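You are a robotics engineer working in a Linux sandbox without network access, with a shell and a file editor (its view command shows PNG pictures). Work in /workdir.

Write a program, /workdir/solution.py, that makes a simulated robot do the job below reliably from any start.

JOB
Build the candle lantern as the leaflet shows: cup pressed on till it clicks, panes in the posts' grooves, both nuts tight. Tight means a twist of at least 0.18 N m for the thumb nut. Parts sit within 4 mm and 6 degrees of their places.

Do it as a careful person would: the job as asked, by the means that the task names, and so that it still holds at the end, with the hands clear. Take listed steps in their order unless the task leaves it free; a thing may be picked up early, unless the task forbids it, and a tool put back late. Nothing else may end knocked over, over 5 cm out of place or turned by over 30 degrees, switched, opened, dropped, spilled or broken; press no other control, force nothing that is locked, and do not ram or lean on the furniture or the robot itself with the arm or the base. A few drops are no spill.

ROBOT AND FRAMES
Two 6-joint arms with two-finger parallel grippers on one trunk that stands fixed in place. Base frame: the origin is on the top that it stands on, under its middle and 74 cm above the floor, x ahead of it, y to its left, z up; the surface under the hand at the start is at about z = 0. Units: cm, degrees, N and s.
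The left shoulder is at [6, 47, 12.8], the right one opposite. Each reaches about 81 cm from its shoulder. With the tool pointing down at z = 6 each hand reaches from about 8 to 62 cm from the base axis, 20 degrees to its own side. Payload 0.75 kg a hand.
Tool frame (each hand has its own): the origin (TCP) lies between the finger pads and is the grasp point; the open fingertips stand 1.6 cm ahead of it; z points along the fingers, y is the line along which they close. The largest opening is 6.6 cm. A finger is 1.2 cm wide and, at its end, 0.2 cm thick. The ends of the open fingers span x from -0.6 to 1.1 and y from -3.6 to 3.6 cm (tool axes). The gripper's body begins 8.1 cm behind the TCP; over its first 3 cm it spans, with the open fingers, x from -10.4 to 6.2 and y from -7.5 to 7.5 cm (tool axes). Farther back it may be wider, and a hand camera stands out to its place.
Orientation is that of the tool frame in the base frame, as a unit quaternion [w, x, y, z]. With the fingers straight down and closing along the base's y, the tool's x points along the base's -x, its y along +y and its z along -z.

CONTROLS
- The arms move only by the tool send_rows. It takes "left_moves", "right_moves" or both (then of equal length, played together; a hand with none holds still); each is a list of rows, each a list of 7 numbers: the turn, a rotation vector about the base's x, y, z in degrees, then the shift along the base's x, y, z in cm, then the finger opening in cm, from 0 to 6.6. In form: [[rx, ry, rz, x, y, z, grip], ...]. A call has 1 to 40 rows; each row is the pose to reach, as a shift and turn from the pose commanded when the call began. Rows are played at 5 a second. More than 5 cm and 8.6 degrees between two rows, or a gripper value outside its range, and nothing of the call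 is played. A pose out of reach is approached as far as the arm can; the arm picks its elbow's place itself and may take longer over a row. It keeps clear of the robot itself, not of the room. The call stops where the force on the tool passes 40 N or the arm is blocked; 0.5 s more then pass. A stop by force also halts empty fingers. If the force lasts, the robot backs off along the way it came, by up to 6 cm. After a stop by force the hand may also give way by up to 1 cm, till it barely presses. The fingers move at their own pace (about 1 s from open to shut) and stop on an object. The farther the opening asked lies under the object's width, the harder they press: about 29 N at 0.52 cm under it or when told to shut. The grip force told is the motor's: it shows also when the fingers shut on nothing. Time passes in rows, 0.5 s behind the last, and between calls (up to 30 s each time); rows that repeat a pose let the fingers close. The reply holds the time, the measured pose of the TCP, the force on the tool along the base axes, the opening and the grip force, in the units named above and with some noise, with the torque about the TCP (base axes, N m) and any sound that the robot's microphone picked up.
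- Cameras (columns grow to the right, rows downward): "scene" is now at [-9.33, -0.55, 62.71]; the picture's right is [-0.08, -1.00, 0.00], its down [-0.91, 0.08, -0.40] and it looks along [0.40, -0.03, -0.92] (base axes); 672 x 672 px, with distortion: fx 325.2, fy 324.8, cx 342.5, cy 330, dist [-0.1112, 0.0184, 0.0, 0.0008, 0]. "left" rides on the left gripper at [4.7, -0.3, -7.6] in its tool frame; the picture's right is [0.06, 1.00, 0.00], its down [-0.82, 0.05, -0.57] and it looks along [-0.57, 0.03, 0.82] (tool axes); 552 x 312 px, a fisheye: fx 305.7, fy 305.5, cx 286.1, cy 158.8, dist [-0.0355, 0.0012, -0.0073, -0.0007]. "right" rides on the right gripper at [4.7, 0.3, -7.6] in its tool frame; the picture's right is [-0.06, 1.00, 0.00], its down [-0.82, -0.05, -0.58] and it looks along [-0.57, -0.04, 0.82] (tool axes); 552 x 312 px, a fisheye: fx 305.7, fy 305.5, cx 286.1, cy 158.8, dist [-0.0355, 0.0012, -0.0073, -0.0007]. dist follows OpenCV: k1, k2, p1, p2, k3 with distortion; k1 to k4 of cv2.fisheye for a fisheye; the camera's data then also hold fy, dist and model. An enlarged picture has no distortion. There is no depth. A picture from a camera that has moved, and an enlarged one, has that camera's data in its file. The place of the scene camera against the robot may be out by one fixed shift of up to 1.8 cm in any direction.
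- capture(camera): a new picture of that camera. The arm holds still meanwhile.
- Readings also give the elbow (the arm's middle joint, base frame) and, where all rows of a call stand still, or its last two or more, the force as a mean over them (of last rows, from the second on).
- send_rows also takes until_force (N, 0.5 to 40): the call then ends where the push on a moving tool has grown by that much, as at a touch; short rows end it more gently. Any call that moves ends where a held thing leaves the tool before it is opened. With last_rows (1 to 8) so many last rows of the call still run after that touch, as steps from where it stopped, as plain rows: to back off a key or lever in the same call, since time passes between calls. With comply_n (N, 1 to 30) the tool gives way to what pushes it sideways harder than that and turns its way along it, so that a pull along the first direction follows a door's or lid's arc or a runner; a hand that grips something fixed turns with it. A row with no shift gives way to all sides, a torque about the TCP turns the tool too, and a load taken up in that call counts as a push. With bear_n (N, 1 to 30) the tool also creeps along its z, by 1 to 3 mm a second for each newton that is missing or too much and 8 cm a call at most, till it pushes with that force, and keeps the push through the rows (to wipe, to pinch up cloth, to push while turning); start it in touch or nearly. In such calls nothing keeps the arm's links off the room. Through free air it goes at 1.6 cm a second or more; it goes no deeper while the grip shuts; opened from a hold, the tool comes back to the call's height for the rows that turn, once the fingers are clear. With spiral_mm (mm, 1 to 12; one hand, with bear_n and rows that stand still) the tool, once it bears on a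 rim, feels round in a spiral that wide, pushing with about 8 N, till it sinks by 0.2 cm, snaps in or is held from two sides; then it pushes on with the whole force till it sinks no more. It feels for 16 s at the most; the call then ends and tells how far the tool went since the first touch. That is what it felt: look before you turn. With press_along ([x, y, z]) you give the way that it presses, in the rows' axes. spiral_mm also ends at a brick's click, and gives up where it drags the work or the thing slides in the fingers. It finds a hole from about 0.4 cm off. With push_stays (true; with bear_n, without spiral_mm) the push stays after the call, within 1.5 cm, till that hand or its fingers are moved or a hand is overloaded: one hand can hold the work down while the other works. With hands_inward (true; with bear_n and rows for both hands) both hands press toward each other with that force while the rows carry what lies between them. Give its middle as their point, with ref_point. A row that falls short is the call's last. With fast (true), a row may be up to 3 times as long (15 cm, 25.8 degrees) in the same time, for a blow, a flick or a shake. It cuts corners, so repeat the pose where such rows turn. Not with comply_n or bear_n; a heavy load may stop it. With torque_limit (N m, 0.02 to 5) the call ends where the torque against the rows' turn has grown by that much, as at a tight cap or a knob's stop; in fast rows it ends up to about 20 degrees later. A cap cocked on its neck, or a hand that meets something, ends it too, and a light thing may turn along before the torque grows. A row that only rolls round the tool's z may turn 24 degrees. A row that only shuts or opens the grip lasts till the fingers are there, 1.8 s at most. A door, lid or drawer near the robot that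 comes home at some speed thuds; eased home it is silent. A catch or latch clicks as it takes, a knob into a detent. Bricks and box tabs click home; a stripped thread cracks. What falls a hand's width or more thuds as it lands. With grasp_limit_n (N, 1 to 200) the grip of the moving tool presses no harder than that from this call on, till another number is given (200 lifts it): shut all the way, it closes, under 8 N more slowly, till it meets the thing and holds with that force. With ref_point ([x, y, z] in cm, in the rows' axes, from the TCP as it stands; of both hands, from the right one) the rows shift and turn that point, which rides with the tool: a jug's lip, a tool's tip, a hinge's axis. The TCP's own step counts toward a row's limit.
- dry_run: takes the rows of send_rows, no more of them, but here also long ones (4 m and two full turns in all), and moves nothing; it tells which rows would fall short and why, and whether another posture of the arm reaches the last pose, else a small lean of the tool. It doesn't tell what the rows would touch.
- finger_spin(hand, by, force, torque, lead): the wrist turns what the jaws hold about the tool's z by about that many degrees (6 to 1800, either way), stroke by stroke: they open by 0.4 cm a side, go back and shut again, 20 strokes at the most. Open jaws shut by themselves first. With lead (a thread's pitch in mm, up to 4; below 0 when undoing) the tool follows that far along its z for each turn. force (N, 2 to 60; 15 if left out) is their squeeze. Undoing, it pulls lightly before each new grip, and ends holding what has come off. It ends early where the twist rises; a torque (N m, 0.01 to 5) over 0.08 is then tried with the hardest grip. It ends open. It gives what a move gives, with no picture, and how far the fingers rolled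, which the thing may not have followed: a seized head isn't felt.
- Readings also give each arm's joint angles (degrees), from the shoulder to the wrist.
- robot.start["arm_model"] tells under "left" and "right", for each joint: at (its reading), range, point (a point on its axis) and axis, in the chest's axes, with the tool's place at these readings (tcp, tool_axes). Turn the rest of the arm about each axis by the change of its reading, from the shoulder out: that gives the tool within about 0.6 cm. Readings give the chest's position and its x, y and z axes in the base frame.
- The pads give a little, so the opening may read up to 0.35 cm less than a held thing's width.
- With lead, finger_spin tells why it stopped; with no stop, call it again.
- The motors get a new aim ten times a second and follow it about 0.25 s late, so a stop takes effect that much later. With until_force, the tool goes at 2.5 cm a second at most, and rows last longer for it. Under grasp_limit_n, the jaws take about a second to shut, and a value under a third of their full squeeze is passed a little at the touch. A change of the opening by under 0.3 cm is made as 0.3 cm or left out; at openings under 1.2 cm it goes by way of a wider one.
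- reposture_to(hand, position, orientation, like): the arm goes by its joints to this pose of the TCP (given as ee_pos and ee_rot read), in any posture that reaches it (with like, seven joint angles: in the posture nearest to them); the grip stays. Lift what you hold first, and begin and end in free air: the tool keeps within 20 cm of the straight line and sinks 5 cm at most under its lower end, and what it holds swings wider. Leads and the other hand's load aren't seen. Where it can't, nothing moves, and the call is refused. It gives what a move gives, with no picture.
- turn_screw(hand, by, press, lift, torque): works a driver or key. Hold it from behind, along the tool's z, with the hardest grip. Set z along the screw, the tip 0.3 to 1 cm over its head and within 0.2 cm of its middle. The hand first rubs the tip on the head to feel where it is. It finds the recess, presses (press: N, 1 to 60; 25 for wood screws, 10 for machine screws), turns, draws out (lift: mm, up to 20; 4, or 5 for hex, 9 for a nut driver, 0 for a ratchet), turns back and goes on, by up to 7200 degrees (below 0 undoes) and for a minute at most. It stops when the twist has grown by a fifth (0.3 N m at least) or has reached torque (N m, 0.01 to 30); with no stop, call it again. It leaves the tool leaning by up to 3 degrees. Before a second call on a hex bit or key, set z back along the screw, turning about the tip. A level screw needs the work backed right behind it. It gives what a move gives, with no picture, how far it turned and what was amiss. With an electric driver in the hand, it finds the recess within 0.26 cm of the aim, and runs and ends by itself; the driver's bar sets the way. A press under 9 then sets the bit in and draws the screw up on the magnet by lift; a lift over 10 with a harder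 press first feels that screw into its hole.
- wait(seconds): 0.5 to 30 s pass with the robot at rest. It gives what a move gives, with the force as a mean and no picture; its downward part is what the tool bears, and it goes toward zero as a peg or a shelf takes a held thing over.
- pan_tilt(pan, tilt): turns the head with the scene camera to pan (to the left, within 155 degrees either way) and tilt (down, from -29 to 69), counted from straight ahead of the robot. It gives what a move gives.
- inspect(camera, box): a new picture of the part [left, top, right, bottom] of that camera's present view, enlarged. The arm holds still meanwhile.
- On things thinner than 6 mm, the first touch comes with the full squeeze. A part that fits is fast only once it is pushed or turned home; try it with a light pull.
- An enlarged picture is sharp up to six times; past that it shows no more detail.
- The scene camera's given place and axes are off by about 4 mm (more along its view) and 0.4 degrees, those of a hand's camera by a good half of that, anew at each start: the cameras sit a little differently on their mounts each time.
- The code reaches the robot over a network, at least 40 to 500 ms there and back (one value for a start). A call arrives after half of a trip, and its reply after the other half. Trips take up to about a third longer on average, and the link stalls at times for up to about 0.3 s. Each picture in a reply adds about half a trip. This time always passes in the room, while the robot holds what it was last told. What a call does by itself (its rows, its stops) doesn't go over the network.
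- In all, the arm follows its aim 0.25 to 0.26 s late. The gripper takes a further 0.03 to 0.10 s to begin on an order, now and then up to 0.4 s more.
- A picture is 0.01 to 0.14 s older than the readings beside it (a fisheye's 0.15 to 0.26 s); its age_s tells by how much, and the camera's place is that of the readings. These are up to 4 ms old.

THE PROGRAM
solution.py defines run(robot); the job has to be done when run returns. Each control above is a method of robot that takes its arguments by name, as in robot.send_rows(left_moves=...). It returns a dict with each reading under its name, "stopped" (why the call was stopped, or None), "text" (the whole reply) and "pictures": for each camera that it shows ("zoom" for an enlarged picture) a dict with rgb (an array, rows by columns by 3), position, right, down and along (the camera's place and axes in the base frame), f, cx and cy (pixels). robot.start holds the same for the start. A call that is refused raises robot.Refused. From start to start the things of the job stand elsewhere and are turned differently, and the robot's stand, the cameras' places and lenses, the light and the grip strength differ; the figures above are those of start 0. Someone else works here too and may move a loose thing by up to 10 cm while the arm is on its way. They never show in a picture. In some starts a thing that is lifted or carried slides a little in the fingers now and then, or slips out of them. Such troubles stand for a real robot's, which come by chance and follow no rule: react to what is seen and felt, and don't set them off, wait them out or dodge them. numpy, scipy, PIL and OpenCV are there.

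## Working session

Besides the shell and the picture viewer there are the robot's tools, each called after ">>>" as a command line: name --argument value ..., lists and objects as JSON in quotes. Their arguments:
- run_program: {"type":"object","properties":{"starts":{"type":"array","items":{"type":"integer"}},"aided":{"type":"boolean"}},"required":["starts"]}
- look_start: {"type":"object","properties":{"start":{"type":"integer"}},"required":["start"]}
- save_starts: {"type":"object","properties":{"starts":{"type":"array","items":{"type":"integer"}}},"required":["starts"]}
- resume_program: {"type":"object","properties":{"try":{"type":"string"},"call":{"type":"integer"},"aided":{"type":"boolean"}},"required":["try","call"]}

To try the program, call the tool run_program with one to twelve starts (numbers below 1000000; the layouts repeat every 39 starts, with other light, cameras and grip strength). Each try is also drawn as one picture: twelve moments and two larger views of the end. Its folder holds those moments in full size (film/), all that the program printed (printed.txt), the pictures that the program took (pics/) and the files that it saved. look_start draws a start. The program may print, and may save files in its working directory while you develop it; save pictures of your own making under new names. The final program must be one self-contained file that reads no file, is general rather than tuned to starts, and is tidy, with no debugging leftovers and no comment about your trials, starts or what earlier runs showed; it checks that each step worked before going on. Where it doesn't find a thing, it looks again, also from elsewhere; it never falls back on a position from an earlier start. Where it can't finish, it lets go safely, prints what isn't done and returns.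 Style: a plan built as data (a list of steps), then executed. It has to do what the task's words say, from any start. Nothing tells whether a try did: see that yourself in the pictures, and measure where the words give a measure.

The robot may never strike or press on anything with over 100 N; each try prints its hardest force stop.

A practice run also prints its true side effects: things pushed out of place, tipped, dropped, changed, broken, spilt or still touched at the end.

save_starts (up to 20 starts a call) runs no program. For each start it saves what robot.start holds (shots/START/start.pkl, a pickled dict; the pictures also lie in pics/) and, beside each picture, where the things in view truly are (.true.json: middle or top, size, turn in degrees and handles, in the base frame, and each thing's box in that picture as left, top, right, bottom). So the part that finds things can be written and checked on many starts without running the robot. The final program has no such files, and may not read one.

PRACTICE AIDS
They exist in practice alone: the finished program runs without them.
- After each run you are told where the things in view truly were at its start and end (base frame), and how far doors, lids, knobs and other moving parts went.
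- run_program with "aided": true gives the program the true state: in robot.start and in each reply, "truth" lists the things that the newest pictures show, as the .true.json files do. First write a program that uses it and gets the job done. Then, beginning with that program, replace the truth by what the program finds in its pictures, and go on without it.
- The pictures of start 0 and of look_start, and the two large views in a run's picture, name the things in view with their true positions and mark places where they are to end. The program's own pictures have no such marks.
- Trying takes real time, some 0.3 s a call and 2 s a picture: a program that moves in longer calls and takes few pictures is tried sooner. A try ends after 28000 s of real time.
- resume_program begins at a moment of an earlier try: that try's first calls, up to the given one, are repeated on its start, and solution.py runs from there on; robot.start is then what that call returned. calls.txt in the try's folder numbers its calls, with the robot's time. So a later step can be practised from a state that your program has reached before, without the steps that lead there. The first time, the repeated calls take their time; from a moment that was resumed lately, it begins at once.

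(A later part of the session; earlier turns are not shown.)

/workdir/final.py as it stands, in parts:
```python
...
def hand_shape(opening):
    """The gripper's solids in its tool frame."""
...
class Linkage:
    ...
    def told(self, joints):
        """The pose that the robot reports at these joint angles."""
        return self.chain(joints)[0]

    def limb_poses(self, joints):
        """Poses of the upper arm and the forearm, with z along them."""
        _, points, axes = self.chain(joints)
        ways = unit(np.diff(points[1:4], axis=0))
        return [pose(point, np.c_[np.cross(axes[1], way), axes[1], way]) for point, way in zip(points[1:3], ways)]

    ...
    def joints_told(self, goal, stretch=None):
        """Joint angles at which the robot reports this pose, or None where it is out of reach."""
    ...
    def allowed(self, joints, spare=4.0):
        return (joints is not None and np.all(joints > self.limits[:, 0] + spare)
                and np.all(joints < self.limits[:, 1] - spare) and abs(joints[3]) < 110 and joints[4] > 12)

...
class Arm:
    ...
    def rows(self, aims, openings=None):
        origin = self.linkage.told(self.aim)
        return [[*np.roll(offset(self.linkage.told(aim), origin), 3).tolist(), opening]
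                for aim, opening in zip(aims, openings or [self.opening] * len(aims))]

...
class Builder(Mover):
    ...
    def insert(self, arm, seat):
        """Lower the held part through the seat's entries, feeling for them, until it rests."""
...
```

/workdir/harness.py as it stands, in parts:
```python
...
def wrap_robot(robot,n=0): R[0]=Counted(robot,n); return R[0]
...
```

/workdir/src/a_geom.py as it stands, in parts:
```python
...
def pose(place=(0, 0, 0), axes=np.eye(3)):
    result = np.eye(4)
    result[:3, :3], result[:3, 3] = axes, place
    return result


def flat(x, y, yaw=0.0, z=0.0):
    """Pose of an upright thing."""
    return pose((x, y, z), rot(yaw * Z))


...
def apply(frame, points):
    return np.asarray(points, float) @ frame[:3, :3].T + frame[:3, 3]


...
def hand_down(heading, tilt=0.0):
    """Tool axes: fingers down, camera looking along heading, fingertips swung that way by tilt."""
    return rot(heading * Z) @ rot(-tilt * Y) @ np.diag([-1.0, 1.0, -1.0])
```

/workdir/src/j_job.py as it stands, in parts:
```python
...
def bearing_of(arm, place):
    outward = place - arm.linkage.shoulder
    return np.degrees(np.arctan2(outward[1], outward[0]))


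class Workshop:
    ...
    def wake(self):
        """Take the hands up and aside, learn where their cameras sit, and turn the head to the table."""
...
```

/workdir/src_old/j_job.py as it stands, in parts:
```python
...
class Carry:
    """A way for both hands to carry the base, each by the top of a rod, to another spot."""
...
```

```bash
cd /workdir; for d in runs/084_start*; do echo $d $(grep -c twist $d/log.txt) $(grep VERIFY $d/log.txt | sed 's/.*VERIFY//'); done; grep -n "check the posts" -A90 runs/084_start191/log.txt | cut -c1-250
```

```text
runs/084_start172 15 [0.28] [0.3]
runs/084_start184 8 [ 0.14 -0.08] [0.26]
runs/084_start189 18 [0.23] [0.35]
runs/084_start190 11 [0.34] [0.2]
runs/084_start191 0
runs/084_start192 13 [0.34] [0.28]
runs/084_start193 12 [0.29] [0.32]
runs/084_start194 16 [0.34] [0.29]
runs/084_start195 15 [0.24] [0.33]
runs/084_start196 17 [0.16 0.49] [0.36]
runs/084_start197 17 [0.34] [0.29]
runs/084_start198 12 [0.25] [0.39]
155:[291 477s] ===== check the posts  cpu 47 rss 222 22:40
156-[295 487s] AUDIT base 0.87/260 cup 0.68/53 candle 0.84/47 post 0.84/280 post 0.85/228 post 0.80/195 post 0.78/243
157-[295 487s] ===== slide pane 1 in  cpu 48 rss 222 22:40
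158-[295 487s] CARRY 1.7 [19. -7.] 30.0 75 1.5 [(0, 22), (-25, 52)] ['hood']
159-[295 487s] SHIFT hood right 0.9 [26. -7.] [ 18. -26.]
160-[297 498s] look r OK hood 0.92/174 | hand [-0.01 -0.01 -0.1   0.   -0.01 -0.02] | hood [-0.03 -0.01  0.   -0.    0.   -0.1 ] 0.1s
161-[300 502s] look r OK hood 0.86/202 | hand [-0.   -0.   -0.03 -0.04 -0.   -0.  ] | hood [ 0. -0.  0.  0.  0. -0.] 0.2s
162-[309 516s] INHAND hood sunk -0.21 [-0.02 -0.05 -0.16  0.52 -0.13 -0.02] 0.89
163-[321 534s] look r FAIL hood 0.38/180 | hand [0. 0. 0. 0. 0. 0.] | hood [0. 0. 0. 0. 0. 0.] 0.2s
164-[321 534s] PRINT slide pane 1 in: the hood is not where it was
165-[325 541s] still frame 0.98 1.0 [-0.01  0.01]
166-[325 541s] still base 0.75 1.0 [-0.01  0.01]
167-[325 541s] still post rack 0.9 0.82 [-0.03  0.  ]
168-[325 541s] still pane rack 0.67 1.0 [-0.05 -0.11]
169-[325 541s] still hood 0.22 1.0 [0.37 0.16]
170-[325 541s] still strap 0.84 1.0 [-0.07  0.05]
171-[325 541s] still nut 0.95 1.0 [0. 0.]
172-[325 541s] still nut 0.9 1.0 [-0.   -0.01]
173-[325 541s] hood 0 1.0 0.91 [ 19.3  -25.52] -22.0
174-[326 541s]    close hood 0 0.89 [ 19.28 -25.5 ]
175-[326 541s] hood 120 0.92 0.51 [ 17.13 -23.98] 67.0
176-[326 541s] hood 120 0.92 0.55 [ 17.11 -24.29] 85.0
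177-[327 541s]    close hood 120 0.42 [ 18.57 -24.91]
178-[328 541s]    close hood 120 0.21 [ 17.18 -23.94]
179-[331 548s] AUDIT base 0.87/260 cup 0.68/53 candle 0.84/47 post 0.83/280 post 0.85/228 post 0.80/195 post 0.78/243
180-[331 548s] CARRY 0.7 [19. -7.] 30.0 75 1.5 [(0, 22), (-25, 52)] []
181-[334 558s] look l OK base 0.85/277 cup 0.69/53 candle 0.86/47 post 0.85/322 | hand [-0.02 -0.01  0.02  0.    0.01  0.01] | base [-0.  0. -0.  0.  0. -0.] 0.8s
182-[338 567s] look r OK base 0.83/115 cup 0.00/0 candle 0.00/0 post 0.85/154 | hand [-0.02 -0.   -0.02 -0.07 -0.07  0.08] | base [ 0.    0.   -0.    0.    0.    0.02] 0.6s
183-[340 567s] look l OK base 0.76/98 cup 0.00/0 candle 0.00/0 post 0.83/71 | hand [ 0.   -0.01  0.01 -0.01  0.01  0.02] | base [ 0.  0. -0.  0.  0.  0.] 0.6s
184-[347 577s] look r OK base 0.85/102 cup 0.00/0 candle 0.00/0 post 0.84/170 | hand [ 0.    0.01  0.   -0.03  0.    0.03] | base [ 0. -0. -0.  0.  0.  0.] 0.6s
185-[348 580s] EXTRA ['right hand out of reach, approached as far as the arm can: row 5 (row 5: the arm would meet the other arm; short by 1.1 cm and 0.0 degrees)'] ['right hand out of reach, approached as far as the arm can', "right joints allow a t
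186-[349 581s] EXTRA ['right hand out of reach, approached as far as the arm can: row 1 (row 1: the arm would meet the other arm; short by 1.1 cm and 1.0 degrees)'] ['right hand out of reach, approached as far as the arm can', "right joints allow a t
187-[350 582s] EXTRA ['right hand out of reach, approached as far as the arm can: row 1 (row 1: the arm would meet the other arm; short by 1.1 cm and 1.0 degrees)'] ['right hand out of reach, approached as far as the arm can', "right joints allow a t
188-[351 583s] EXTRA ['right hand out of reach, approached as far as the arm can: row 1 (row 1: the arm would meet the other arm; short by 1.1 cm and 1.0 degrees)'] ['right hand out of reach, approached as far as the arm can', "right joints allow a t
189-[352 583s] EXTRA ['right hand out of reach, approached as far as the arm can: row 1 (row 1: the arm would meet the other arm; short by 1.2 cm and 1.0 degrees)'] ['right hand out of reach, approached as far as the arm can', "right joints allow a t
190-[353 584s] EXTRA ['right hand out of reach, approached as far as the arm can: row 1 (row 1: the arm would meet the other arm; short by 1.1 cm and 1.0 degrees)'] ['right hand out of reach, approached as far as the arm can', "right joints allow a t
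191-[354 585s] EXTRA ['right hand out of reach, approached as far as the arm can: row 1 (row 1: the arm would meet the other arm; short by 1.1 cm and 1.0 degrees)'] ['right hand out of reach, approached as far as the arm can', "right joints allow a t
192-[355 586s] EXTRA ['right hand out of reach, approached as far as the arm can: row 1 (row 1: the arm would meet the other arm; short by 0.4 cm and 0.0 degrees)'] ['right hand out of reach, approached as far as the arm can', "left joints allow a tu
193-[356 587s] STOPPED stopped in row 1 (left hand): the arm was blocked (arm near the other arm); the commanded pose is now the measured one
194-[356 587s] EXTRA ['stopped in row 1 (left hand): the arm was blocked (arm near the other arm); the commanded pose is now the measured one'] ["left joints allow a turn about the tool's z of", "right joints allow a turn about the tool's z of", 'sto
195-[356 587s] PRINT slide pane 1 in: a move was cut short
196-[357 589s] EXTRA ['left hand out of reach, approached as far as the arm can: row 1 (row 1: the arm would meet the other arm; short by 0.4 cm and 1.0 degrees)'] ['left hand out of reach, approached as far as the arm can', "left joints allow a turn
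197-[358 590s] EXTRA ['left hand out of reach, approached as far as the arm can: row 1 (row 1: the arm would meet the other arm; short by 0.6 cm and 1.0 degrees)'] ['left hand out of reach, approached as far as the arm can', "left joints allow a turn
198-[359 590s] EXTRA ['left hand out of reach, approached as far as the arm can: row 1 (row 1: the arm would meet the other arm; short by 0.5 cm and 1.0 degrees)'] ['left hand out of reach, approached as far as the arm can', "left joints allow a turn
199-[360 591s] EXTRA ['left hand out of reach, approached as far as the arm can: row 1 (row 1: the arm would meet the other arm; short by 0.6 cm and 1.0 degrees)'] ['left hand out of reach, approached as far as the arm can', "left joints allow a turn
200-[361 592s] EXTRA ['left hand out of reach, approached as far as the arm can: row 1 (row 1: the arm would meet the other arm; short by 0.6 cm and 1.0 degrees)'] ['left hand out of reach, approached as far as the arm can', "left joints allow a turn
201-[362 593s] EXTRA ['left hand out of reach, approached as far as the arm can: row 1 (row 1: the arm would meet the other arm; short by 0.6 cm and 1.0 degrees)'] ['left hand out of reach, approached as far as the arm can', "left joints allow a turn
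202-[363 594s] EXTRA ['left hand out of reach, approached as far as the arm can: row 1 (row 1: the arm would meet the other arm; short by 0.6 cm and 1.0 degrees)'] ['left hand out of reach, approached as far as the arm can', "left joints allow a turn
203-[364 595s] EXTRA ['left hand out of reach, approached as far as the arm can: row 1 (row 1: the arm would meet the other arm; short by 0.6 cm and 1.0 degrees)'] ['left hand out of reach, approached as far as the arm can', "left joints allow a turn
204-[365 596s] EXTRA ['left hand out of reach, approached as far as the arm can: row 1 (row 1: the arm would meet the other arm; short by 0.6 cm and 1.0 degrees)'] ['left hand out of reach, approached as far as the arm can', "left joints allow a turn
205-[366 596s] EXTRA ['left hand out of reach, approached as far as the arm can: row 1 (row 1: the arm would meet the other arm; short by 0.6 cm and 1.0 degrees)'] ['left hand out of reach, approached as far as the arm can', "left joints allow a turn
206-[367 597s] EXTRA ['left hand out of reach, approached as far as the arm can: row 1 (row 1: the arm would meet the other arm; short by 0.6 cm and 1.0 degrees)'] ['left hand out of reach, approached as far as the arm can', "left joints allow a turn
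207-[368 598s] EXTRA ['right hand out of reach, approached as far as the arm can: row 1 (row 1: the arm would meet the other arm; short by 1.2 cm and 1.0 degrees)'] ['right hand out of reach, approached as far as the arm can', "right joints allow a t
208-[369 599s] EXTRA ['right hand out of reach, approached as far as the arm can: row 1 (row 1: the arm would meet the other arm; short by 1.1 cm and 1.0 degrees)'] ['right hand out of reach, approached as far as the arm can', "right joints allow a t
209-[370 600s] EXTRA ['right hand out of reach, approached as far as the arm can: row 1 (row 1: the arm would meet the other arm; short by 1.1 cm and 1.0 degrees)'] ['right hand out of reach, approached as far as the arm can', "right joints allow a t
210-[371 601s] EXTRA ['right hand out of reach, approached as far as the arm can: row 1 (row 1: the arm would meet the other arm; short by 1.1 cm and 1.0 degrees)'] ['right hand out of reach, approached as far as the arm can', "right joints allow a t
211-[372 602s] EXTRA ['right hand out of reach, approached as far as the arm can: row 1 (row 1: the arm would meet the other arm; short by 1.1 cm and 1.0 degrees)'] ['right hand out of reach, approached as far as the arm can', "right joints allow a t
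212-[373 603s] EXTRA ['right hand out of reach, approached as far as the arm can: row 1 (row 1: the arm would meet the other arm; short by 1.1 cm and 1.0 degrees)'] ['right hand out of reach, approached as far as the arm can', "right joints allow a t
213-[374 604s] EXTRA ['right hand out of reach, approached as far as the arm can: row 1 (row 1: the arm would meet the other arm; short by 1.1 cm and 1.0 degrees)'] ['right hand out of reach, approached as far as the arm can', "right joints allow a t
214-[375 604s] EXTRA ['right hand out of reach, approached as far as the arm can: row 1 (row 1: the arm would meet the other arm; short by 1.2 cm and 1.0 degrees)'] ['right hand out of reach, approached as far as the arm can', "right joints allow a t
215-[376 605s] EXTRA ['right hand out of reach, approached as far as the arm can: row 1 (row 1: the arm would meet the other arm; short by 1.2 cm and 1.0 degrees)'] ['right hand out of reach, approached as far as the arm can', "right joints allow a t
216-[377 606s] EXTRA ['right hand out of reach, approached as far as the arm can: row 1 (row 1: the arm would meet the other arm; short by 1.1 cm and 1.0 degrees)'] ['right hand out of reach, approached as far as the arm can', "right joints allow a t
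217-[378 607s] EXTRA ['right hand out of reach, approached as far as the arm can: row 1 (row 1: the arm would meet the other arm; short by 1.1 cm and 1.0 degrees)'] ['right hand out of reach, approached as far as the arm can', "right joints allow a t
218-[379 608s] EXTRA ['left hand out of reach, approached as far as the arm can: row 1 (row 1: the arm would meet the other arm; short by 0.6 cm and 1.0 degrees)'] ['left hand out of reach, approached as far as the arm can', "left joints allow a turn
219-[380 610s] EXTRA ['right hand out of reach, approached as far as the arm can: row 1 (row 1: the arm would meet the other arm; short by 1.2 cm and 1.0 degrees)'] ['right hand out of reach, approached as far as the arm can', "right joints allow a t
220-[381 611s] EXTRA ['right hand out of reach, approached as far as the arm can: row 1 (row 1: the arm would meet the other arm; short by 1.2 cm and 1.0 degrees)'] ['right hand out of reach, approached as far as the arm can', "right joints allow a t
221-[382 611s] still frame 0.98 1.0 [-0.01  0.01]
222-[382 611s] still base 0.73 0.17 [-0.11  0.05]
223-[382 611s] still post rack 0.91 0.7 [-0.03  0.  ]
224-[382 611s] still pane rack 0.63 0.33 [-0.04 -0.12]
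225-[382 611s] still hood 0.91 0.98 [ 0.01 -0.02]
226-[382 611s] still strap 0.0 0.0 [0. 0.]
227-[382 611s] still nut 0.95 1.0 [0.01 0.01]
228-[382 611s] still nut 0.0 0.0 [0. 0.]
229-[383 612s] EXTRA ['left hand out of reach, approached as far as the arm can: row 1 (row 1: the arm would meet the other arm; short by 0.6 cm and 1.0 degrees)'] ['left hand out of reach, approached as far as the arm can', "left joints allow a turn
230-[384 613s] EXTRA ['left hand out of reach, approached as far as the arm can: row 1 (row 1: the arm would meet the other arm; short by 0.6 cm and 1.0 degrees)'] ['left hand out of reach, approached as far as the arm can', "left joints allow a turn
231-[385 614s] EXTRA ['left hand out of reach, approached as far as the arm can: row 1 (row 1: the arm would meet the other arm; short by 0.6 cm and 1.0 degrees)'] ['left hand out of reach, approached as far as the arm can', "left joints allow a turn
232-[386 615s] EXTRA ['left hand out of reach, approached as far as the arm can: row 1 (row 1: the arm would meet the other arm; short by 0.6 cm and 1.0 degrees)'] ['left hand out of reach, approached as far as the arm can', "left joints allow a turn
233-[387 616s] EXTRA ['left hand out of reach, approached as far as the arm can: row 1 (row 1: the arm would meet the other arm; short by 0.6 cm and 1.0 degrees)'] ['left hand out of reach, approached as far as the arm can', "left joints allow a turn
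234-[388 617s] EXTRA ['left hand out of reach, approached as far as the arm can: row 1 (row 1: the arm would meet the other arm; short by 0.6 cm and 1.0 degrees)'] ['left hand out of reach, approached as far as the arm can', "left joints allow a turn
235-[389 618s] EXTRA ['left hand out of reach, approached as far as the arm can: row 1 (row 1: the arm would meet the other arm; short by 0.6 cm and 1.0 degrees)'] ['left hand out of reach, approached as far as the arm can', "left joints allow a turn
236-[390 618s] EXTRA ['left hand out of reach, approached as far as the arm can: row 1 (row 1: the arm would meet the other arm; short by 0.6 cm and 1.0 degrees)'] ['left hand out of reach, approached as far as the arm can', "left joints allow a turn
237-[391 619s] EXTRA ['left hand out of reach, approached as far as the arm can: row 1 (row 1: the arm would meet the other arm; short by 0.6 cm and 1.0 degrees)'] ['left hand out of reach, approached as far as the arm can', "left joints allow a turn
238-[392 620s] EXTRA ['left hand out of reach, approached as far as the arm can: row 1 (row 1: the arm would meet the other arm; short by 0.6 cm and 1.0 degrees)'] ['left hand out of reach, approached as far as the arm can', "left joints allow a turn
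239-[393 621s] EXTRA ['left hand out of reach, approached as far as the arm can: row 1 (row 1: the arm would meet the other arm; short by 0.6 cm and 1.0 degrees)'] ['left hand out of reach, approached as far as the arm can', "left joints allow a turn
240-[394 622s] EXTRA ['right hand out of reach, approached as far as the arm can: row 1 (row 1: the arm would meet the other arm; short by 1.1 cm and 1.0 degrees)'] ['right hand out of reach, approached as far as the arm can', "right joints allow a t
241-[395 623s] EXTRA ['right hand out of reach, approached as far as the arm can: row 1 (row 1: the arm would meet the other arm; short by 1.1 cm and 1.0 degrees)'] ['right hand out of reach, approached as far as the arm can', "right joints allow a t
242-[396 624s] EXTRA ['right hand out of reach, approached as far as the arm can: row 1 (row 1: the arm would meet the other arm; short by 1.2 cm and 1.0 degrees)'] ['right hand out of reach, approached as far as the arm can', "right joints allow a t
243-[397 625s] EXTRA ['right hand out of reach, approached as far as the arm can: row 1 (row 1: the arm would meet the other arm; short by 1.1 cm and 1.0 degrees)'] ['right hand out of reach, approached as far as the arm can', "right joints allow a t
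244-[398 626s] EXTRA ['right hand out of reach, approached as far as the arm can: row 1 (row 1: the arm would meet the other arm; short by 1.1 cm and 1.0 degrees)'] ['right hand out of reach, approached as far as the arm can', "right joints allow a t
245-[399 626s] EXTRA ['right hand out of reach, approached as far as the arm can: row 1 (row 1: the arm would meet the other arm; short by 1.1 cm and 1.0 degrees)'] ['right hand out of reach, approached as far as the arm can', "right joints allow a t
```

View /workdir/runs/084_start191/film.png

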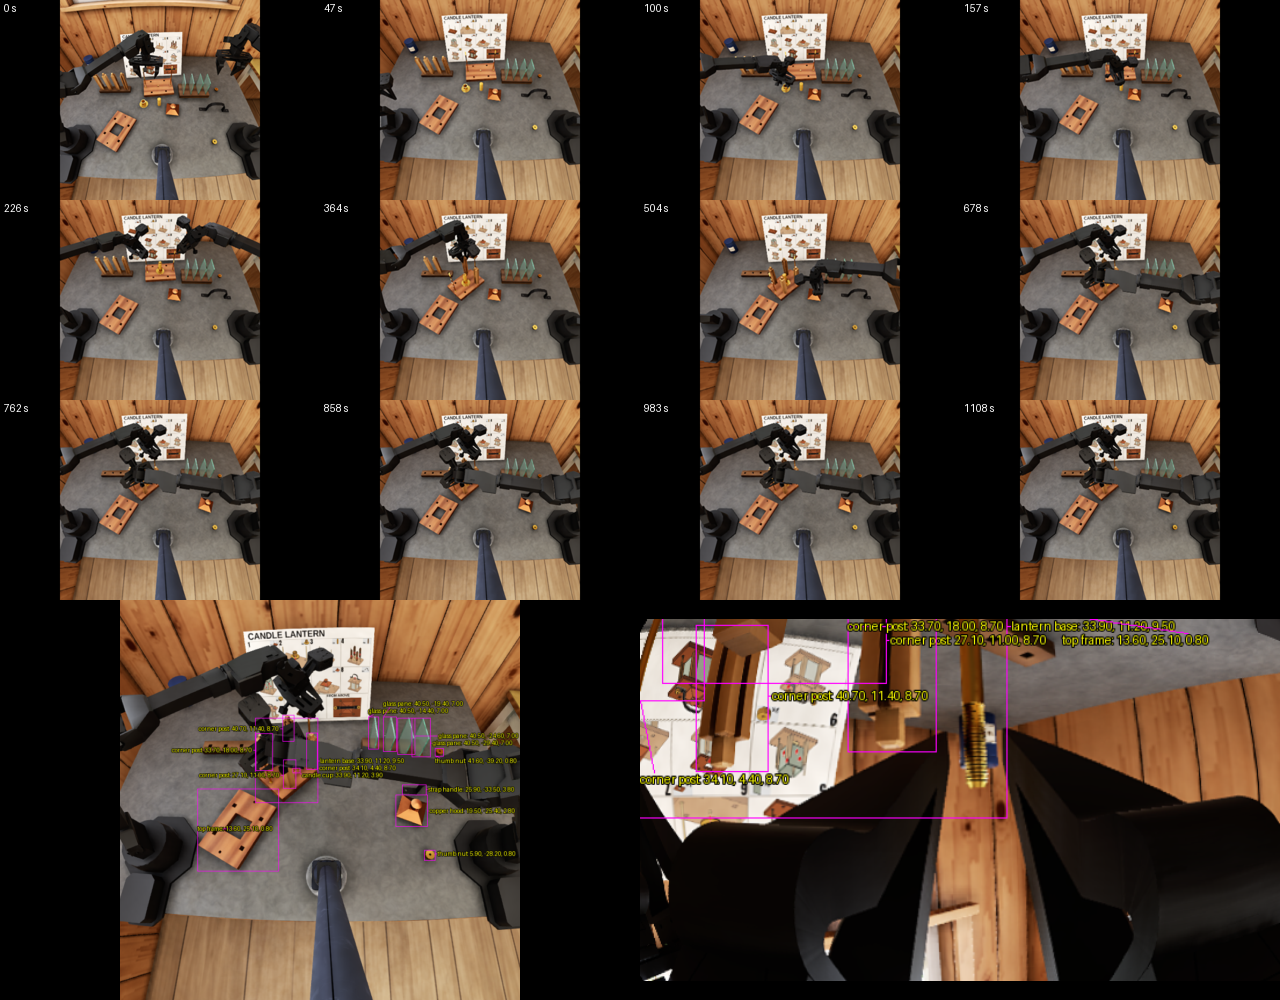

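```bash
cd /workdir && grep -n "twist\|VERIFY\|STOPPED\|PRINT\|tighten" runs/084_start184/log.txt | cut -c1-200 | tail -16; echo; grep -n "STOPPED\|PRINT" runs/084_start190/log.txt runs/084_start194/log.txt runs/084_start195/log.txt| cut -c1-260; echo; grep -l "other arm" runs/*/log.txt; sed -n '/^34[4-9] /p;/^35[0-9] /p' runs/084_start191/raw.txt | cut -c1-260; grep -n "^class Carry" -A112 src/k_move.py src/j_job.py src/g_plan.py | cut -d- -f3- 
```

```text
190:[431 749s] PRINT slide pane 1 in: a corner of the pane has caught
281:[749 1258s] STOPPED stopped in row 7 (right hand): the held thing left the tool; the commanded pose is now the measured one
283:[749 1258s] PRINT put the strap on: a move was cut short
361:[977 1760s] ===== tighten the nuts  cpu 139 rss 232 23:22
363:[996 1796s]    twist 0.23 80 [0.   0.08 0.07 0.2 ] w 2.38
364:[1002 1806s]    twist 0.28 40 [0.15 0.4 ] w 2.38
367:[1021 1845s]    twist 0.23 80 [0.06 0.07 0.05 0.05] w 2.38
368:[1029 1858s]    twist 0.28 60 [0.15 0.2  0.4 ] w 2.38
370:[1043 1890s]    twist 0.23 20 [0.24] w 2.41
372:[1063 1931s]    twist 0.23 40 [0.09 0.36] w 2.38
374:[1069 1942s]    twist 0.2 40 [ 0.14 -0.08] w 2.16
375:[1070 1944s] VERIFY [ 0.14 -0.08]
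377:[1085 1976s]    twist 0.2 20 [0.26] w 2.41
378:[1086 1979s] VERIFY [0.26]

runs/084_start190/log.txt:317:[879 1420s] STOPPED stopped in row 6 (left hand): the held thing left the tool; the commanded pose is now the measured one
runs/084_start190/log.txt:319:[879 1420s] PRINT run nut 1 down: the nut 1 does not turn freely
runs/084_start194/log.txt:79:[66 145s] PRINT press the cup on: the left hand does not reach
runs/084_start194/log.txt:253:[613 1051s] STOPPED stopped in row 7 (left hand): the held thing left the tool; the commanded pose is now the measured one
runs/084_start194/log.txt:255:[613 1051s] PRINT put the top frame on: a move was cut short
runs/084_start194/log.txt:305:[742 1262s] PRINT set nut 1 on its rod: the nut is not where it was
runs/084_start195/log.txt:249:[594 951s] PRINT put the hood in: the fingers missed the hood

runs/084_start191/log.txt
344 575.8 send_rows 4 l [40.15, 5.26, 17.76] 2.99 0.1 [-6.3, 8.5, -1.9] [0.12, 0.2, -0.01] 3.0 1798929763
345 577.2 send_rows 4 l [40.12, 5.14, 17.8] 2.99 0.1 [-3.0, 4.8, 0.1] [0.12, 0.2, -0.03] 3.0 1798929764
348 580.0 send_rows 7 r [26.95, 16.85, 18.77] 2.99 0.0 [-3.6, -16.0, -1.9] [-0.16, -0.06, -0.13] 3.0 1798929769
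349 580.9 send_rows 4 r [26.95, 16.87, 18.78] 2.99 0.1 [-3.9, -15.3, -1.2] [-0.13, -0.05, -0.15] 3.0 1798929770
350 581.8 send_rows 4 r [26.95, 16.88, 18.79] 2.99 0.0 [-2.1, -14.9, -2.1] [-0.15, -0.03, -0.13] 3.0 1798929771
351 582.6 send_rows 4 r [26.95, 16.89, 18.8] 2.99 0.0 [-2.7, -13.2, -1.7] [-0.13, -0.03, -0.12] 3.0 1798929771
352 583.4 send_rows 4 r [26.95, 16.9, 18.8] 2.99 0.0 [-2.3, -9.1, -0.6] [-0.22, 0.0, -0.17] 3.0 1798929772
353 584.3 send_rows 4 r [26.95, 16.92, 18.8] 2.99 0.0 [-2.1, -9.2, -0.6] [-0.2, 0.03, -0.18] 3.0 1798929772
354 585.1 send_rows 4 r [26.95, 16.93, 18.8] 2.99 0.0 [-2.8, -8.6, 0.7] [-0.21, 0.04, -0.13] 3.0 1798929773
355 586.4 send_rows 4 l [40.03, 5.17, 17.78] 0.53 33.7 [-8.0, 9.5, -2.2] [-0.28, -0.12, 0.04] 0.0 r [26.87, 16.98, 19.07] 0.51 33.4 [-2.4, -7.4, -1.1] [-0.09, 0.04, -0.01] 0.0 1798929776
356 587.3 send_rows 7 l [40.04, 5.18, 17.78] 0.53 33.2 [1.2, -2.0, 0.3] [0.06, 0.21, -0.03] 0.0 r [26.87, 16.98, 19.07] 0.51 33.1 [2.3, 3.9, 0.6] [-0.07, 0.14, 0.02] 0.0 1798929779
357 588.6 send_rows 4 l [40.05, 5.22, 17.78] 1.54 0.0 [-1.2, 0.1, -1.5] [0.13, -0.02, 0.02] 1.53 1798929784
358 589.5 send_rows 7 l [40.05, 5.21, 17.79] 1.54 0.1 [-0.9, 1.1, -1.9] [0.09, 0.0, 0.01] 1.53 1798929788
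359 590.4 send_rows 7 l [40.05, 5.21, 17.8] 1.54 0.0 [-0.3, 0.5, -0.9] [0.11, -0.01, -0.03] 1.53 1798929791
src/k_move.py:300:class Carry:
    """A way for both hands to carry the base, each by the top of a rod, to another site."""

    HOLDS = sorted(product((0, -25, 25), (35, 22, 52, 68)), key=lambda hold: abs(hold[0]) / 2 + abs(hold[1] - 35))

    def __init__(self, shop, site, side, turn, lift, turning):
        self.shop, self.site, self.turn, self.lift = shop, site, turn, lift
        self.sides, self.holds = dict(zip(shop.arms, (side, -side))), {}
        start, (early, late) = shop.base.pose, turning
        shift = site[:3, 3] - start[:3, 3]
        shares = np.linspace(0, 1, int(length(shift) / 2.5 + abs(turn) / 10) + 2)
        high = [moved(start, np.r_[shift * share + lift * Z, turn * np.clip((share - early) / (late - early), 0, 1) * Z])
                for share in shares]
        self.poses = [start, *high, shifted(high[-1], -lift * Z)]

    @classmethod
    def options(cls, shop, site):
        """The left hand takes the rod that ends up on its side."""
        turns = [(side, yaw_of(site) % 180 - 90 - wrap(yaw_of(shop.base.pose) - 90 * side)) for side in (1, -1)]
        for lift, (side, turn), turning in product((1.5, 3.5, 6.0), sorted(turns, key=lambda item: abs(item[1])),
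                                                   ((0, 1), (0.5, 1), (0, 0.5))):
            if abs(turn) < 130:
                yield cls(shop, site, side, turn, lift, turning)

    def tool(self, arm, base_pose, hold=None):
        """The tool at its rod; a hold is the fingers' heading against the arm's own, and their tilt."""
        place, (heading, tilt) = apply(base_pose, (self.sides[arm] * ROD, 0, ROD_TOP - 1.5)), hold or self.holds[arm]
        return pose(place, hand_down(bearing_of(arm, place) + heading, tilt)) @ pose((-PAD, 0, -0.2))

    def in_the_way(self):
        """The things that the base would come too near."""
        shop, found = self.shop, []
        for thing in shop.things:
            if thing not in shop.rig.bodies() and not thing.rides_on(shop.base):
                gaps = [gap(BASE.shape, frame, thing.shape, thing.pose) for frame in self.poses]
                if gaps[-1] < 1.3 or min(gaps[2:-1]) < min(1.2, gaps[1] - 0.05):
                    found.append(thing)
        return found

    def tracks(self, arm, without):
        """The holds that an arm can keep all the way, each with the poses of its tool."""
        shop, load, ends = self.shop, self.shop.family(self.shop.base), [self.poses[0], self.poses[-1]]
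        space = shop.space(arm, [*load, *without, *shop.rig.bodies()], opening=3.0)
        for hold in self.HOLDS:
            tools = ([self.tool(arm, frame, hold) @ pose(-5.5 * Z) for frame in ends]
                     + [self.tool(arm, frame, hold) for frame in self.poses])
            if (all(arm.linkage.allowed(arm.linkage.joints_told(tool, 57.5), 8) for tool in tools)
                    and all(gap(space.hand, tool, part.shape, frame @ part.local) > 0.5
                            for frame, tool in zip(ends + self.poses, tools) for part in load[1:])
                    and all(space.clearance(arm.linkage.solve(tool)) > 1.0 for tool in tools)):
                yield hold, tools

    def find_holds(self, without):
        """Choose holds with which the hands keep clear of each other; gives whether there are any."""
        hand, (left, right) = hand_shape(3.0), self.shop.arms
        for (one, tools), (other, others) in product(*[islice(self.tracks(arm, without), 5) for arm in (left, right)]):
            if all(gap(hand, a, hand, b) > 1.5 for a, b in zip(tools, others)):
                self.holds = {left: one, right: other}
                return True
        return False
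```

```bash
cd /workdir && cat src/g_plan.py; grep -n "def hand_shape" -B2 -A28 src/*.py | cut -d- -f3-; grep -n "def carry_base" -A60 src/*.py | cut -d- -f3-; grep -n "def park" -A22 src/*.py | cut -d- -f3-;  grep -n "def hover" -A25 src/*.py | cut -d- -f3-
```

```text
# ---------------------------------------------------------------- free space

def box_around(shape, frame):
    middle, half = shape.bounds
    return np.r_[apply(frame, middle), np.abs(frame[:3, :3]) @ half]


class Space:
    """Where one arm may go among the things as they stand, with a load that may slide down by sag."""

    def __init__(self, arm, things, opening=None, sag=0.0):
        self.arm, self.linkage = arm, arm.linkage
        riding = [thing for thing in things if thing is arm.held]
        self.load = [(thing.shape, thing.local @ pose(-drop * Z)) for thing in riding for drop in {0.0, sag}]
        self.hand = arm.hand.shape if opening is None else hand_shape(round(opening, 1))
        self.fixed = [(thing.shape, thing.pose) for thing in things if thing not in (*riding, arm.hand, *arm.limbs)]
        self.boxes = np.array([box_around(*item) for item in self.fixed])
        self.own = np.array([thing is arm.pedestal for thing in things if thing not in (*riding, arm.hand, *arm.limbs)])

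    def distance(self, shape, frame, skip=False):
        box = box_around(shape, frame)
        near = np.all(np.abs(self.boxes[:, :3] - box[:3]) < self.boxes[:, 3:] + box[3:] + FAR, 1) & ~np.array(skip)
        return min([FAR] + [gap(shape, frame, *self.fixed[k]) for k in np.flatnonzero(near)])

    def clearance(self, joints, table=True):
        """How near the arm and its load come to anything, up to FAR."""
        if joints is None:
            return -FAR
        tool = self.linkage.real(joints)
        moving = [(self.hand, tool), *[(shape, tool @ local) for shape, local in self.load]]
        result = min(self.distance(shape, frame) for shape, frame in moving)
        for limb, frame in zip(self.arm.limbs, self.linkage.limb_poses(joints)):
            result = min(result, self.distance(limb.shape, frame, self.own) - 0.5)
        if table:
            result = min(result, *[apply(frame, shape.cloud)[:, 2].min() for shape, frame in moving])
        return result

    def open_between(self, start, end, margin):
        count = self.linkage.rows_for(start, end, 1.6)
        shares = np.arange(1, count + 1) / (count + 1)
        order = np.argsort(np.arange(count) * 0.618 % 1)
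        return all(self.clearance(start + (end - start) * share) >= margin for share in shares[order])

    def column(self, joints, way):
        """A posture and those beyond it along a way, as far as the arm can go without coming nearer to things."""
        nodes, tool, room = [joints], self.linkage.real(joints), self.clearance(joints)
        least = min(room, 1.0) - (1.0 if room < 0 and way is Z else 0.15)
        for rise in (1.5, 3, 5, 7.5, 10, 13, 16, 20) if way is Z else (1.5, 3, 5):
            above = self.linkage.solve(shifted(tool, rise * way))
            if (tool[2, 3] + rise * way[2] > 38 or self.clearance(above) < least or abs(above[5] - joints[5]) > 45
                    or not self.open_between(nodes[-1], above, least)):
                break
            nodes.append(above)
        return nodes

    def way_out(self, joints):
        """Postures that lead into the open: straight up or, where the arm cannot rise, aslant."""
        upward = self.column(joints, Z)
        if self.clearance(upward[-1]) > 0.6 or self.clearance(joints) < -0.2:
            return upward
        ways = [unit(rot(heading * Z) @ X + slope * Z) for slope in (1, 0.1) for heading in range(0, 360, 30)]
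        return max([upward, *(self.column(joints, way) for way in ways)], key=lambda nodes: self.clearance(nodes[-1]))

    def span(self, path):
        places = [np.r_[self.linkage.told(joints)[:3, 3], joints[3:] / 8] for joints in path]
        return length(np.diff(places, axis=0)).sum()

    def stopover(self, start, target, random):
        """A posture near start, rather toward target, with the fingers pointing much the same way; or None."""
        joints = start + (target - start) * random.choice([0, random.random()])
        step = random.normal((0, -4, 0, 0, 0, 0), (10, 10, 14, 0, 7, 20)) * random.choice([0.4, 1.0])
        joints = joints + step - step[1:3].sum() * np.eye(6)[4]
        tools = [self.linkage.told(posture) for posture in (joints, start, target)]
        places, leans = np.abs([tool[:3, 3] for tool in tools]), [180 - lean_of(tool) for tool in tools]
        if (self.linkage.allowed(joints) and self.linkage.joints_told(tools[0], self.linkage.STRETCH) is not None
                and np.all(places[0] < np.max([*places[1:], (50, 48, 38)], 0)) and leans[0] < max(20, *leans[1:])):
            return joints
        return None

    def route(self, goal):
        """Postures that lead from where the arm is to the goal posture, as clear of everything as may be."""
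        random, ends = np.random.default_rng(0), (self.arm.joints, goal)
        columns = [self.way_out(joints) for joints in ends]
        for margin, tries in ((2.3, 120), (1.7, 250), (1.1, 500), (0.5, 700)):
            trees = [[column[:k + 1] for k, joints in enumerate(column) if self.clearance(joints) > margin]
                     for column in columns]
            pairs = sorted(product(*trees), key=lambda pair: self.span(pair[0] + pair[1][::-1]))
            for attempt in range(tries if pairs else 0):
                for there, back in pairs:
                    if self.open_between(there[-1], back[-1], margin):
                        return self.straighten(there + back[::-1], margin)
                side, pairs = attempt % 2, []
                branch = trees[side][random.integers(len(trees[side]))]
                joints = self.stopover(branch[-1], ends[1 - side], random)
                if self.clearance(joints) > margin and self.open_between(branch[-1], joints, margin):
                    trees[side].append(branch + [joints])
                    nearest = sorted(trees[1 - side], key=lambda other: length((other[-1] - joints)[:3]))[:3]
                    pairs = [(trees[side][-1], other)[::1 - 2 * side] for other in nearest]
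        raise Trouble(f"the {self.arm.side} arm has no free way")

    def straighten(self, path, margin):
        """Leave out the postures that a path can do without, and its start."""
        roomy, kept = [self.clearance(joints) > margin for joints in path], [0]
        while kept[-1] < len(path) - 1:
            at = kept[-1]
            kept.append(next(k for k in range(len(path) - 1, at, -1) if k == at + 1 or (
                roomy[at] and roomy[k] and self.open_between(path[at], path[k], margin))))
        return [path[k] for k in kept[1:]]

@cache
src/c_parts.py:124:def hand_shape(opening):
    """The gripper's solids in its tool frame."""
    shape, none = Shape(), (0, 0, 0)
    for side in (-1, 1):
        inner = side * opening / 2
        shape.block(oblong(0.58, 0.13, 1.62, 0.35, inner + side * 0.1),
                    oblong(1.9, 1.2, -4.6, 0.55, inner + side * 1.17), weights=none)
        shape.box(2.2, 1.0, -8.1, -4.6, 0.3, inner + side * 1.45, weights=none)
    shape.box(2.6, 7.5, -10.8, -8.1, weights=none).box(3.0, 2.6, -21, -10.8, weights=none)
    return shape.box(3.9, 2.4, -13.5, -8.1, -6.5, weights=none).box(1.5, 1.3, -10.6, -8.1, 4.7, weights=none)


def limb_shape(half, span):
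    return Shape().box(half, half, -half, span + half, weights=(0, 0, 0))


def pedestal_shape():
    shape = Shape().round(11.0, 0, 1.2, sides=8, weights=(0, 0, 0)).round(7.5, 0, 14, sides=8, weights=(0, 0, 0))
    return shape.box(7, 6, 0, 7, x=-13, weights=(0, 0, 0))


def mast_shape(head):
    shape = Shape().round(5.7, 0, 2.5, sides=12, weights=(0, 0, 0))
    return shape.block(oblong(3, 3, 0), oblong(3, 3, head[2] - 8, head[0] - 3, head[1]), weights=(0, 0, 0))


WIDE = 6.6  # the hand's largest opening
PAD = 0.25  # the middle of the finger pads, along the tool's x

src/k_move.py:272:    def carry_base(self, carry):
        rig, base = self.rig, self.base
        for arm in self.arms:
            arm.opening = 3.0
            self.go(arm, arm.linkage.solve(carry.tool(arm, base.pose) @ pose(-5.5 * Z)))
            self.look_at_base(arm)
        for arm in self.arms:
            self.look_at_base(arm)
            rig.slide(arm, carry.tool(arm, base.pose))
            rig.settle(arm, carry.tool(arm, base.pose), within=0.1)
        rig.grip(self.arms, 0.0)
        if any(abs(arm.width - 0.5) > 0.3 for arm in self.arms):
            raise Trouble("the fingers missed a rod")
        poses, paths = carry.poses, {}
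        for arm in self.arms:
            slack = inv(carry.tool(arm, poses[0])) @ arm.hand.pose
            paths[arm] = [arm.linkage.solve(carry.tool(arm, frame) @ slack, 60) for frame in poses[1:]]
            if any(joints is None for joints in paths[arm]):
                raise Trouble(f"the {arm.side} hand does not reach")
        for leg, stride, end in ((slice(1), 0.5, 1), (slice(1, -1), 1.2, -2), (slice(-1, None), 0.4, -1)):
            rig.travel({arm: path[leg] for arm, path in paths.items()}, stride)
            base.pose = poses[end]
        rig.travel({arm: path[-1:] for arm, path in paths.items()})
        rig.grip(self.arms, 3.0)
        rig.travel({arm: [arm.linkage.solve(arm.hand.pose @ pose(-5.5 * Z))] for arm in self.arms}, 1.0)
        self.look_at_base(None)


class Carry:
    """A way for both hands to carry the base, each by the top of a rod, to another site."""

    HOLDS = sorted(product((0, -25, 25), (35, 22, 52, 68)), key=lambda hold: abs(hold[0]) / 2 + abs(hold[1] - 35))

    def __init__(self, shop, site, side, turn, lift, turning):
        self.shop, self.site, self.turn, self.lift = shop, site, turn, lift
        self.sides, self.holds = dict(zip(shop.arms, (side, -side))), {}
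        start, (early, late) = shop.base.pose, turning
        shift = site[:3, 3] - start[:3, 3]
        shares = np.linspace(0, 1, int(length(shift) / 2.5 + abs(turn) / 10) + 2)
        high = [moved(start, np.r_[shift * share + lift * Z, turn * np.clip((share - early) / (late - early), 0, 1) * Z])
                for share in shares]
        self.poses = [start, *high, shifted(high[-1], -lift * Z)]

    @classmethod
    def options(cls, shop, site):
        """The left hand takes the rod that ends up on its side."""
        turns = [(side, yaw_of(site) % 180 - 90 - wrap(yaw_of(shop.base.pose) - 90 * side)) for side in (1, -1)]
        for lift, (side, turn), turning in product((1.5, 3.5, 6.0), sorted(turns, key=lambda item: abs(item[1])),
                                                   ((0, 1), (0.5, 1), (0, 0.5))):
            if abs(turn) < 130:
                yield cls(shop, site, side, turn, lift, turning)

    def tool(self, arm, base_pose, hold=None):
        """The tool at its rod; a hold is the fingers' heading against the arm's own, and their tilt."""
        place, (heading, tilt) = apply(base_pose, (self.sides[arm] * ROD, 0, ROD_TOP - 1.5)), hold or self.holds[arm]
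        return pose(place, hand_down(bearing_of(arm, place) + heading, tilt)) @ pose((-PAD, 0, -0.2))

    def in_the_way(self):
        """The things that the base would come too near."""
        shop, found = self.shop, []
        for thing in shop.things:
src/j_job.py:65:    def park(self, *arms):
        for arm in arms or self.arms:
            if np.abs(arm.joints - PARKED).max() > 4:
                self.go(arm, PARKED)

    def wake(self):
        """Take the hands up and aside, learn where their cameras sit, and turn the head to the table."""
        paths = {}
        for arm in self.arms:
            foot, outward = arm.linkage.shoulder * [1, 1, 0], (arm.hand.place - arm.linkage.shoulder) * [1, 1, 0]
            raised = arm.linkage.solve(pose(foot + outward * min(1, 41 / length(outward)) + 31 * Z, arm.hand.pose[:3, :3]))
            paths[arm] = [arm.joints if raised is None else raised, PARKED]
        self.rig.travel(paths, 3.0)
        for arm in self.arms:
            self.sight.find_fingers(arm, [View(self.rig.robot.start["pictures"][arm.side], arm.camera),
                                          self.sight.view(arm)])
        self.sight.turn_head(0, 62)

    def survey(self):
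        view = self.sight.view()
        if self.sight.table is None:
            self.sight.find_table(view)
        self.look_for(None, view, *LARGE)
src/k_move.py:93:    def hover(self, arm, tools):
        """Go to the first of these poses that is in reach and clear of things."""
        self.park(self.other(arm))
        space = self.space(arm)
        postures = [arm.linkage.solve(tool, Linkage.STRETCH + 0.4) for tool in tools]
        self.go(arm, next((joints for joints in postures if space.clearance(joints) > 0.5), postures[-1]))

    def pick(self, way):
        part, arm, grip = way.part, way.arm, way.grip
        kind, rig = part.kind, self.rig
        arm.opening = kind.opening
        self.hover(arm, [kind.clear_of(part.pose @ grip, spare) for spare in (4.5, 3.0, 1.8, 0.8)])
        self.spot(arm, part, 0.6)
        arm.failed.append(part.pose @ grip)
        rig.slide(arm, kind.clear_of(part.pose @ grip, 0.5))
        rig.settle(arm, kind.clear_of(part.pose @ grip, 0.5), within=0.15)
        self.spot(arm, part, 0.15)
        tool = part.pose @ grip
        rig.slide(arm, tool @ pose(-0.8 * Z), 1.0)
        if rig.creep(arm, tool, step=0.4, way=tool[:3, 2]) > 0.4:
            raise Trouble(f"the fingers do not get round the {part.name}")
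        rig.settle(arm, tool, within=0.1)
        self.close_on(arm, part, grip)

    def close_on(self, arm, part, grip):
        """Shut the fingers on a part, and lift it."""
```

```bash
cd /workdir && grep -n "^FAR\|^PARKED" src/*.py; grep -n "^def gap" -A22 src/*.py | cut -d- -f3-; ls runs/084_start191/*.pkl | tail -4; grep -n "def go" -A14 src/j_job.py; cat > solution.py <<'EOF'
import sys; sys.path.insert(0,'/workdir')
def run(robot):
    import harness as H
    from harness import np
    import pickle
    b=H.Builder(H.wrap_robot(robot)); b.wake()
    rng=np.random.default_rng(1); out=[]
    H.log=lambda *a:None
    hand=H.hand_shape(3.0)
    while len(out)<500:
        base=H.flat(rng.uniform(16,44),rng.uniform(-12,16),rng.uniform(-180,180))
        J={}
        for arm,side in zip(b.arms,(1,-1)):
            place=H.apply(base,(side*H.ROD,0,H.ROD_TOP-1.5)); heading,tilt=H.Carry.HOLDS[rng.integers(12)]
            tool=H.pose(place,H.hand_down(H.bearing_of(arm,place)+heading,tilt))@H.pose((-H.PAD,0,-0.2))
            J[arm]=[arm.linkage.joints_told(tool@H.pose(-d*H.Z),57.5) for d in (5.5,0)]
        if not all(a.linkage.allowed(j,8) for a in J for j in J[a]): continue
        S=[[(hand,a.linkage.told(J[a][1])),*[(l.shape,f) for l,f in zip(a.limbs,a.linkage.limb_poses(J[a][1]))]] for a in b.arms]
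        G=np.array([[H.gap(*x,*y) for y in S[1]] for x in S[0]])
        if G.min()<0.3 or (G.min()>=H.FAR and rng.random()<0.8): continue
        moves={}
        for a in b.arms:
            a.opening=3.0
            moves[a.side+'_moves']=a.rows([(a.aim+J[a][0])/2,*J[a]])
        try: r=robot.dry_run(**moves)
        except robot.Refused as e: print('refused',e); continue
        if len(out)<3: print(r)
        out.append(([J[a] for a in b.arms],G,r['text'],S[0][0][1],S[1][0][1],[s[1] for s in S[0][1:]],[s[1] for s in S[1][1:]]))
    pickle.dump(out,open('guard.pkl','wb'))
EOF
```

```text
src/b_shape.py:119:FAR = 3.0
src/j_job.py:5:PARKED = np.array([0.0, -20.0, 80.0, 0.0, 120.0, 0.0])
src/b_shape.py:122:def gap(shape, frame, other, other_frame):
    """The distance between two shapes, up to FAR; below zero where they overlap."""
    between = inv(other_frame) @ frame
    (middle, half), (other_middle, other_half) = shape.bounds, other.bounds
    if np.any(np.abs(apply(between, middle) - other_middle) > other_half + np.abs(between[:3, :3]) @ half + FAR):
        return FAR
    return min(other.distance(apply(between, shape.cloud)), shape.distance(apply(inv(between), other.cloud)))


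class Body:
    """Something with a pose: free in the room, or riding on a parent (a hand, the lantern's base)."""

    def __init__(self, name, shape=None, local=np.eye(4), parent=None):
        self.name, self.shape, self.local, self.parent = name, shape, local.copy(), parent

    @property
    def pose(self):
        return self.local if self.parent is None else self.parent.pose @ self.local

    @pose.setter
    def pose(self, value):
        self.local = value.copy() if self.parent is None else inv(self.parent.pose) @ value

runs/084_start191/state_295.pkl
runs/084_start191/state_43.pkl
runs/084_start191/state_5.pkl
runs/084_start191/state_81.pkl
60:    def go(self, arm, joints, stride=3.5):
61-        if joints is None:
62-            raise Trouble(f"the {arm.side} hand does not reach")
63-        self.rig.travel({arm: self.space(arm).route(joints)}, stride)
64-
65-    def park(self, *arms):
66-        for arm in arms or self.arms:
67-            if np.abs(arm.joints - PARKED).max() > 4:
68-                self.go(arm, PARKED)
69-
70-    def wake(self):
71-        """Take the hands up and aside, learn where their cameras sit, and turn the head to the table."""
72-        paths = {}
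73-        for arm in self.arms:
74-            foot, outward = arm.linkage.shoulder * [1, 1, 0], (arm.hand.place - arm.linkage.shoulder) * [1, 1, 0]
```

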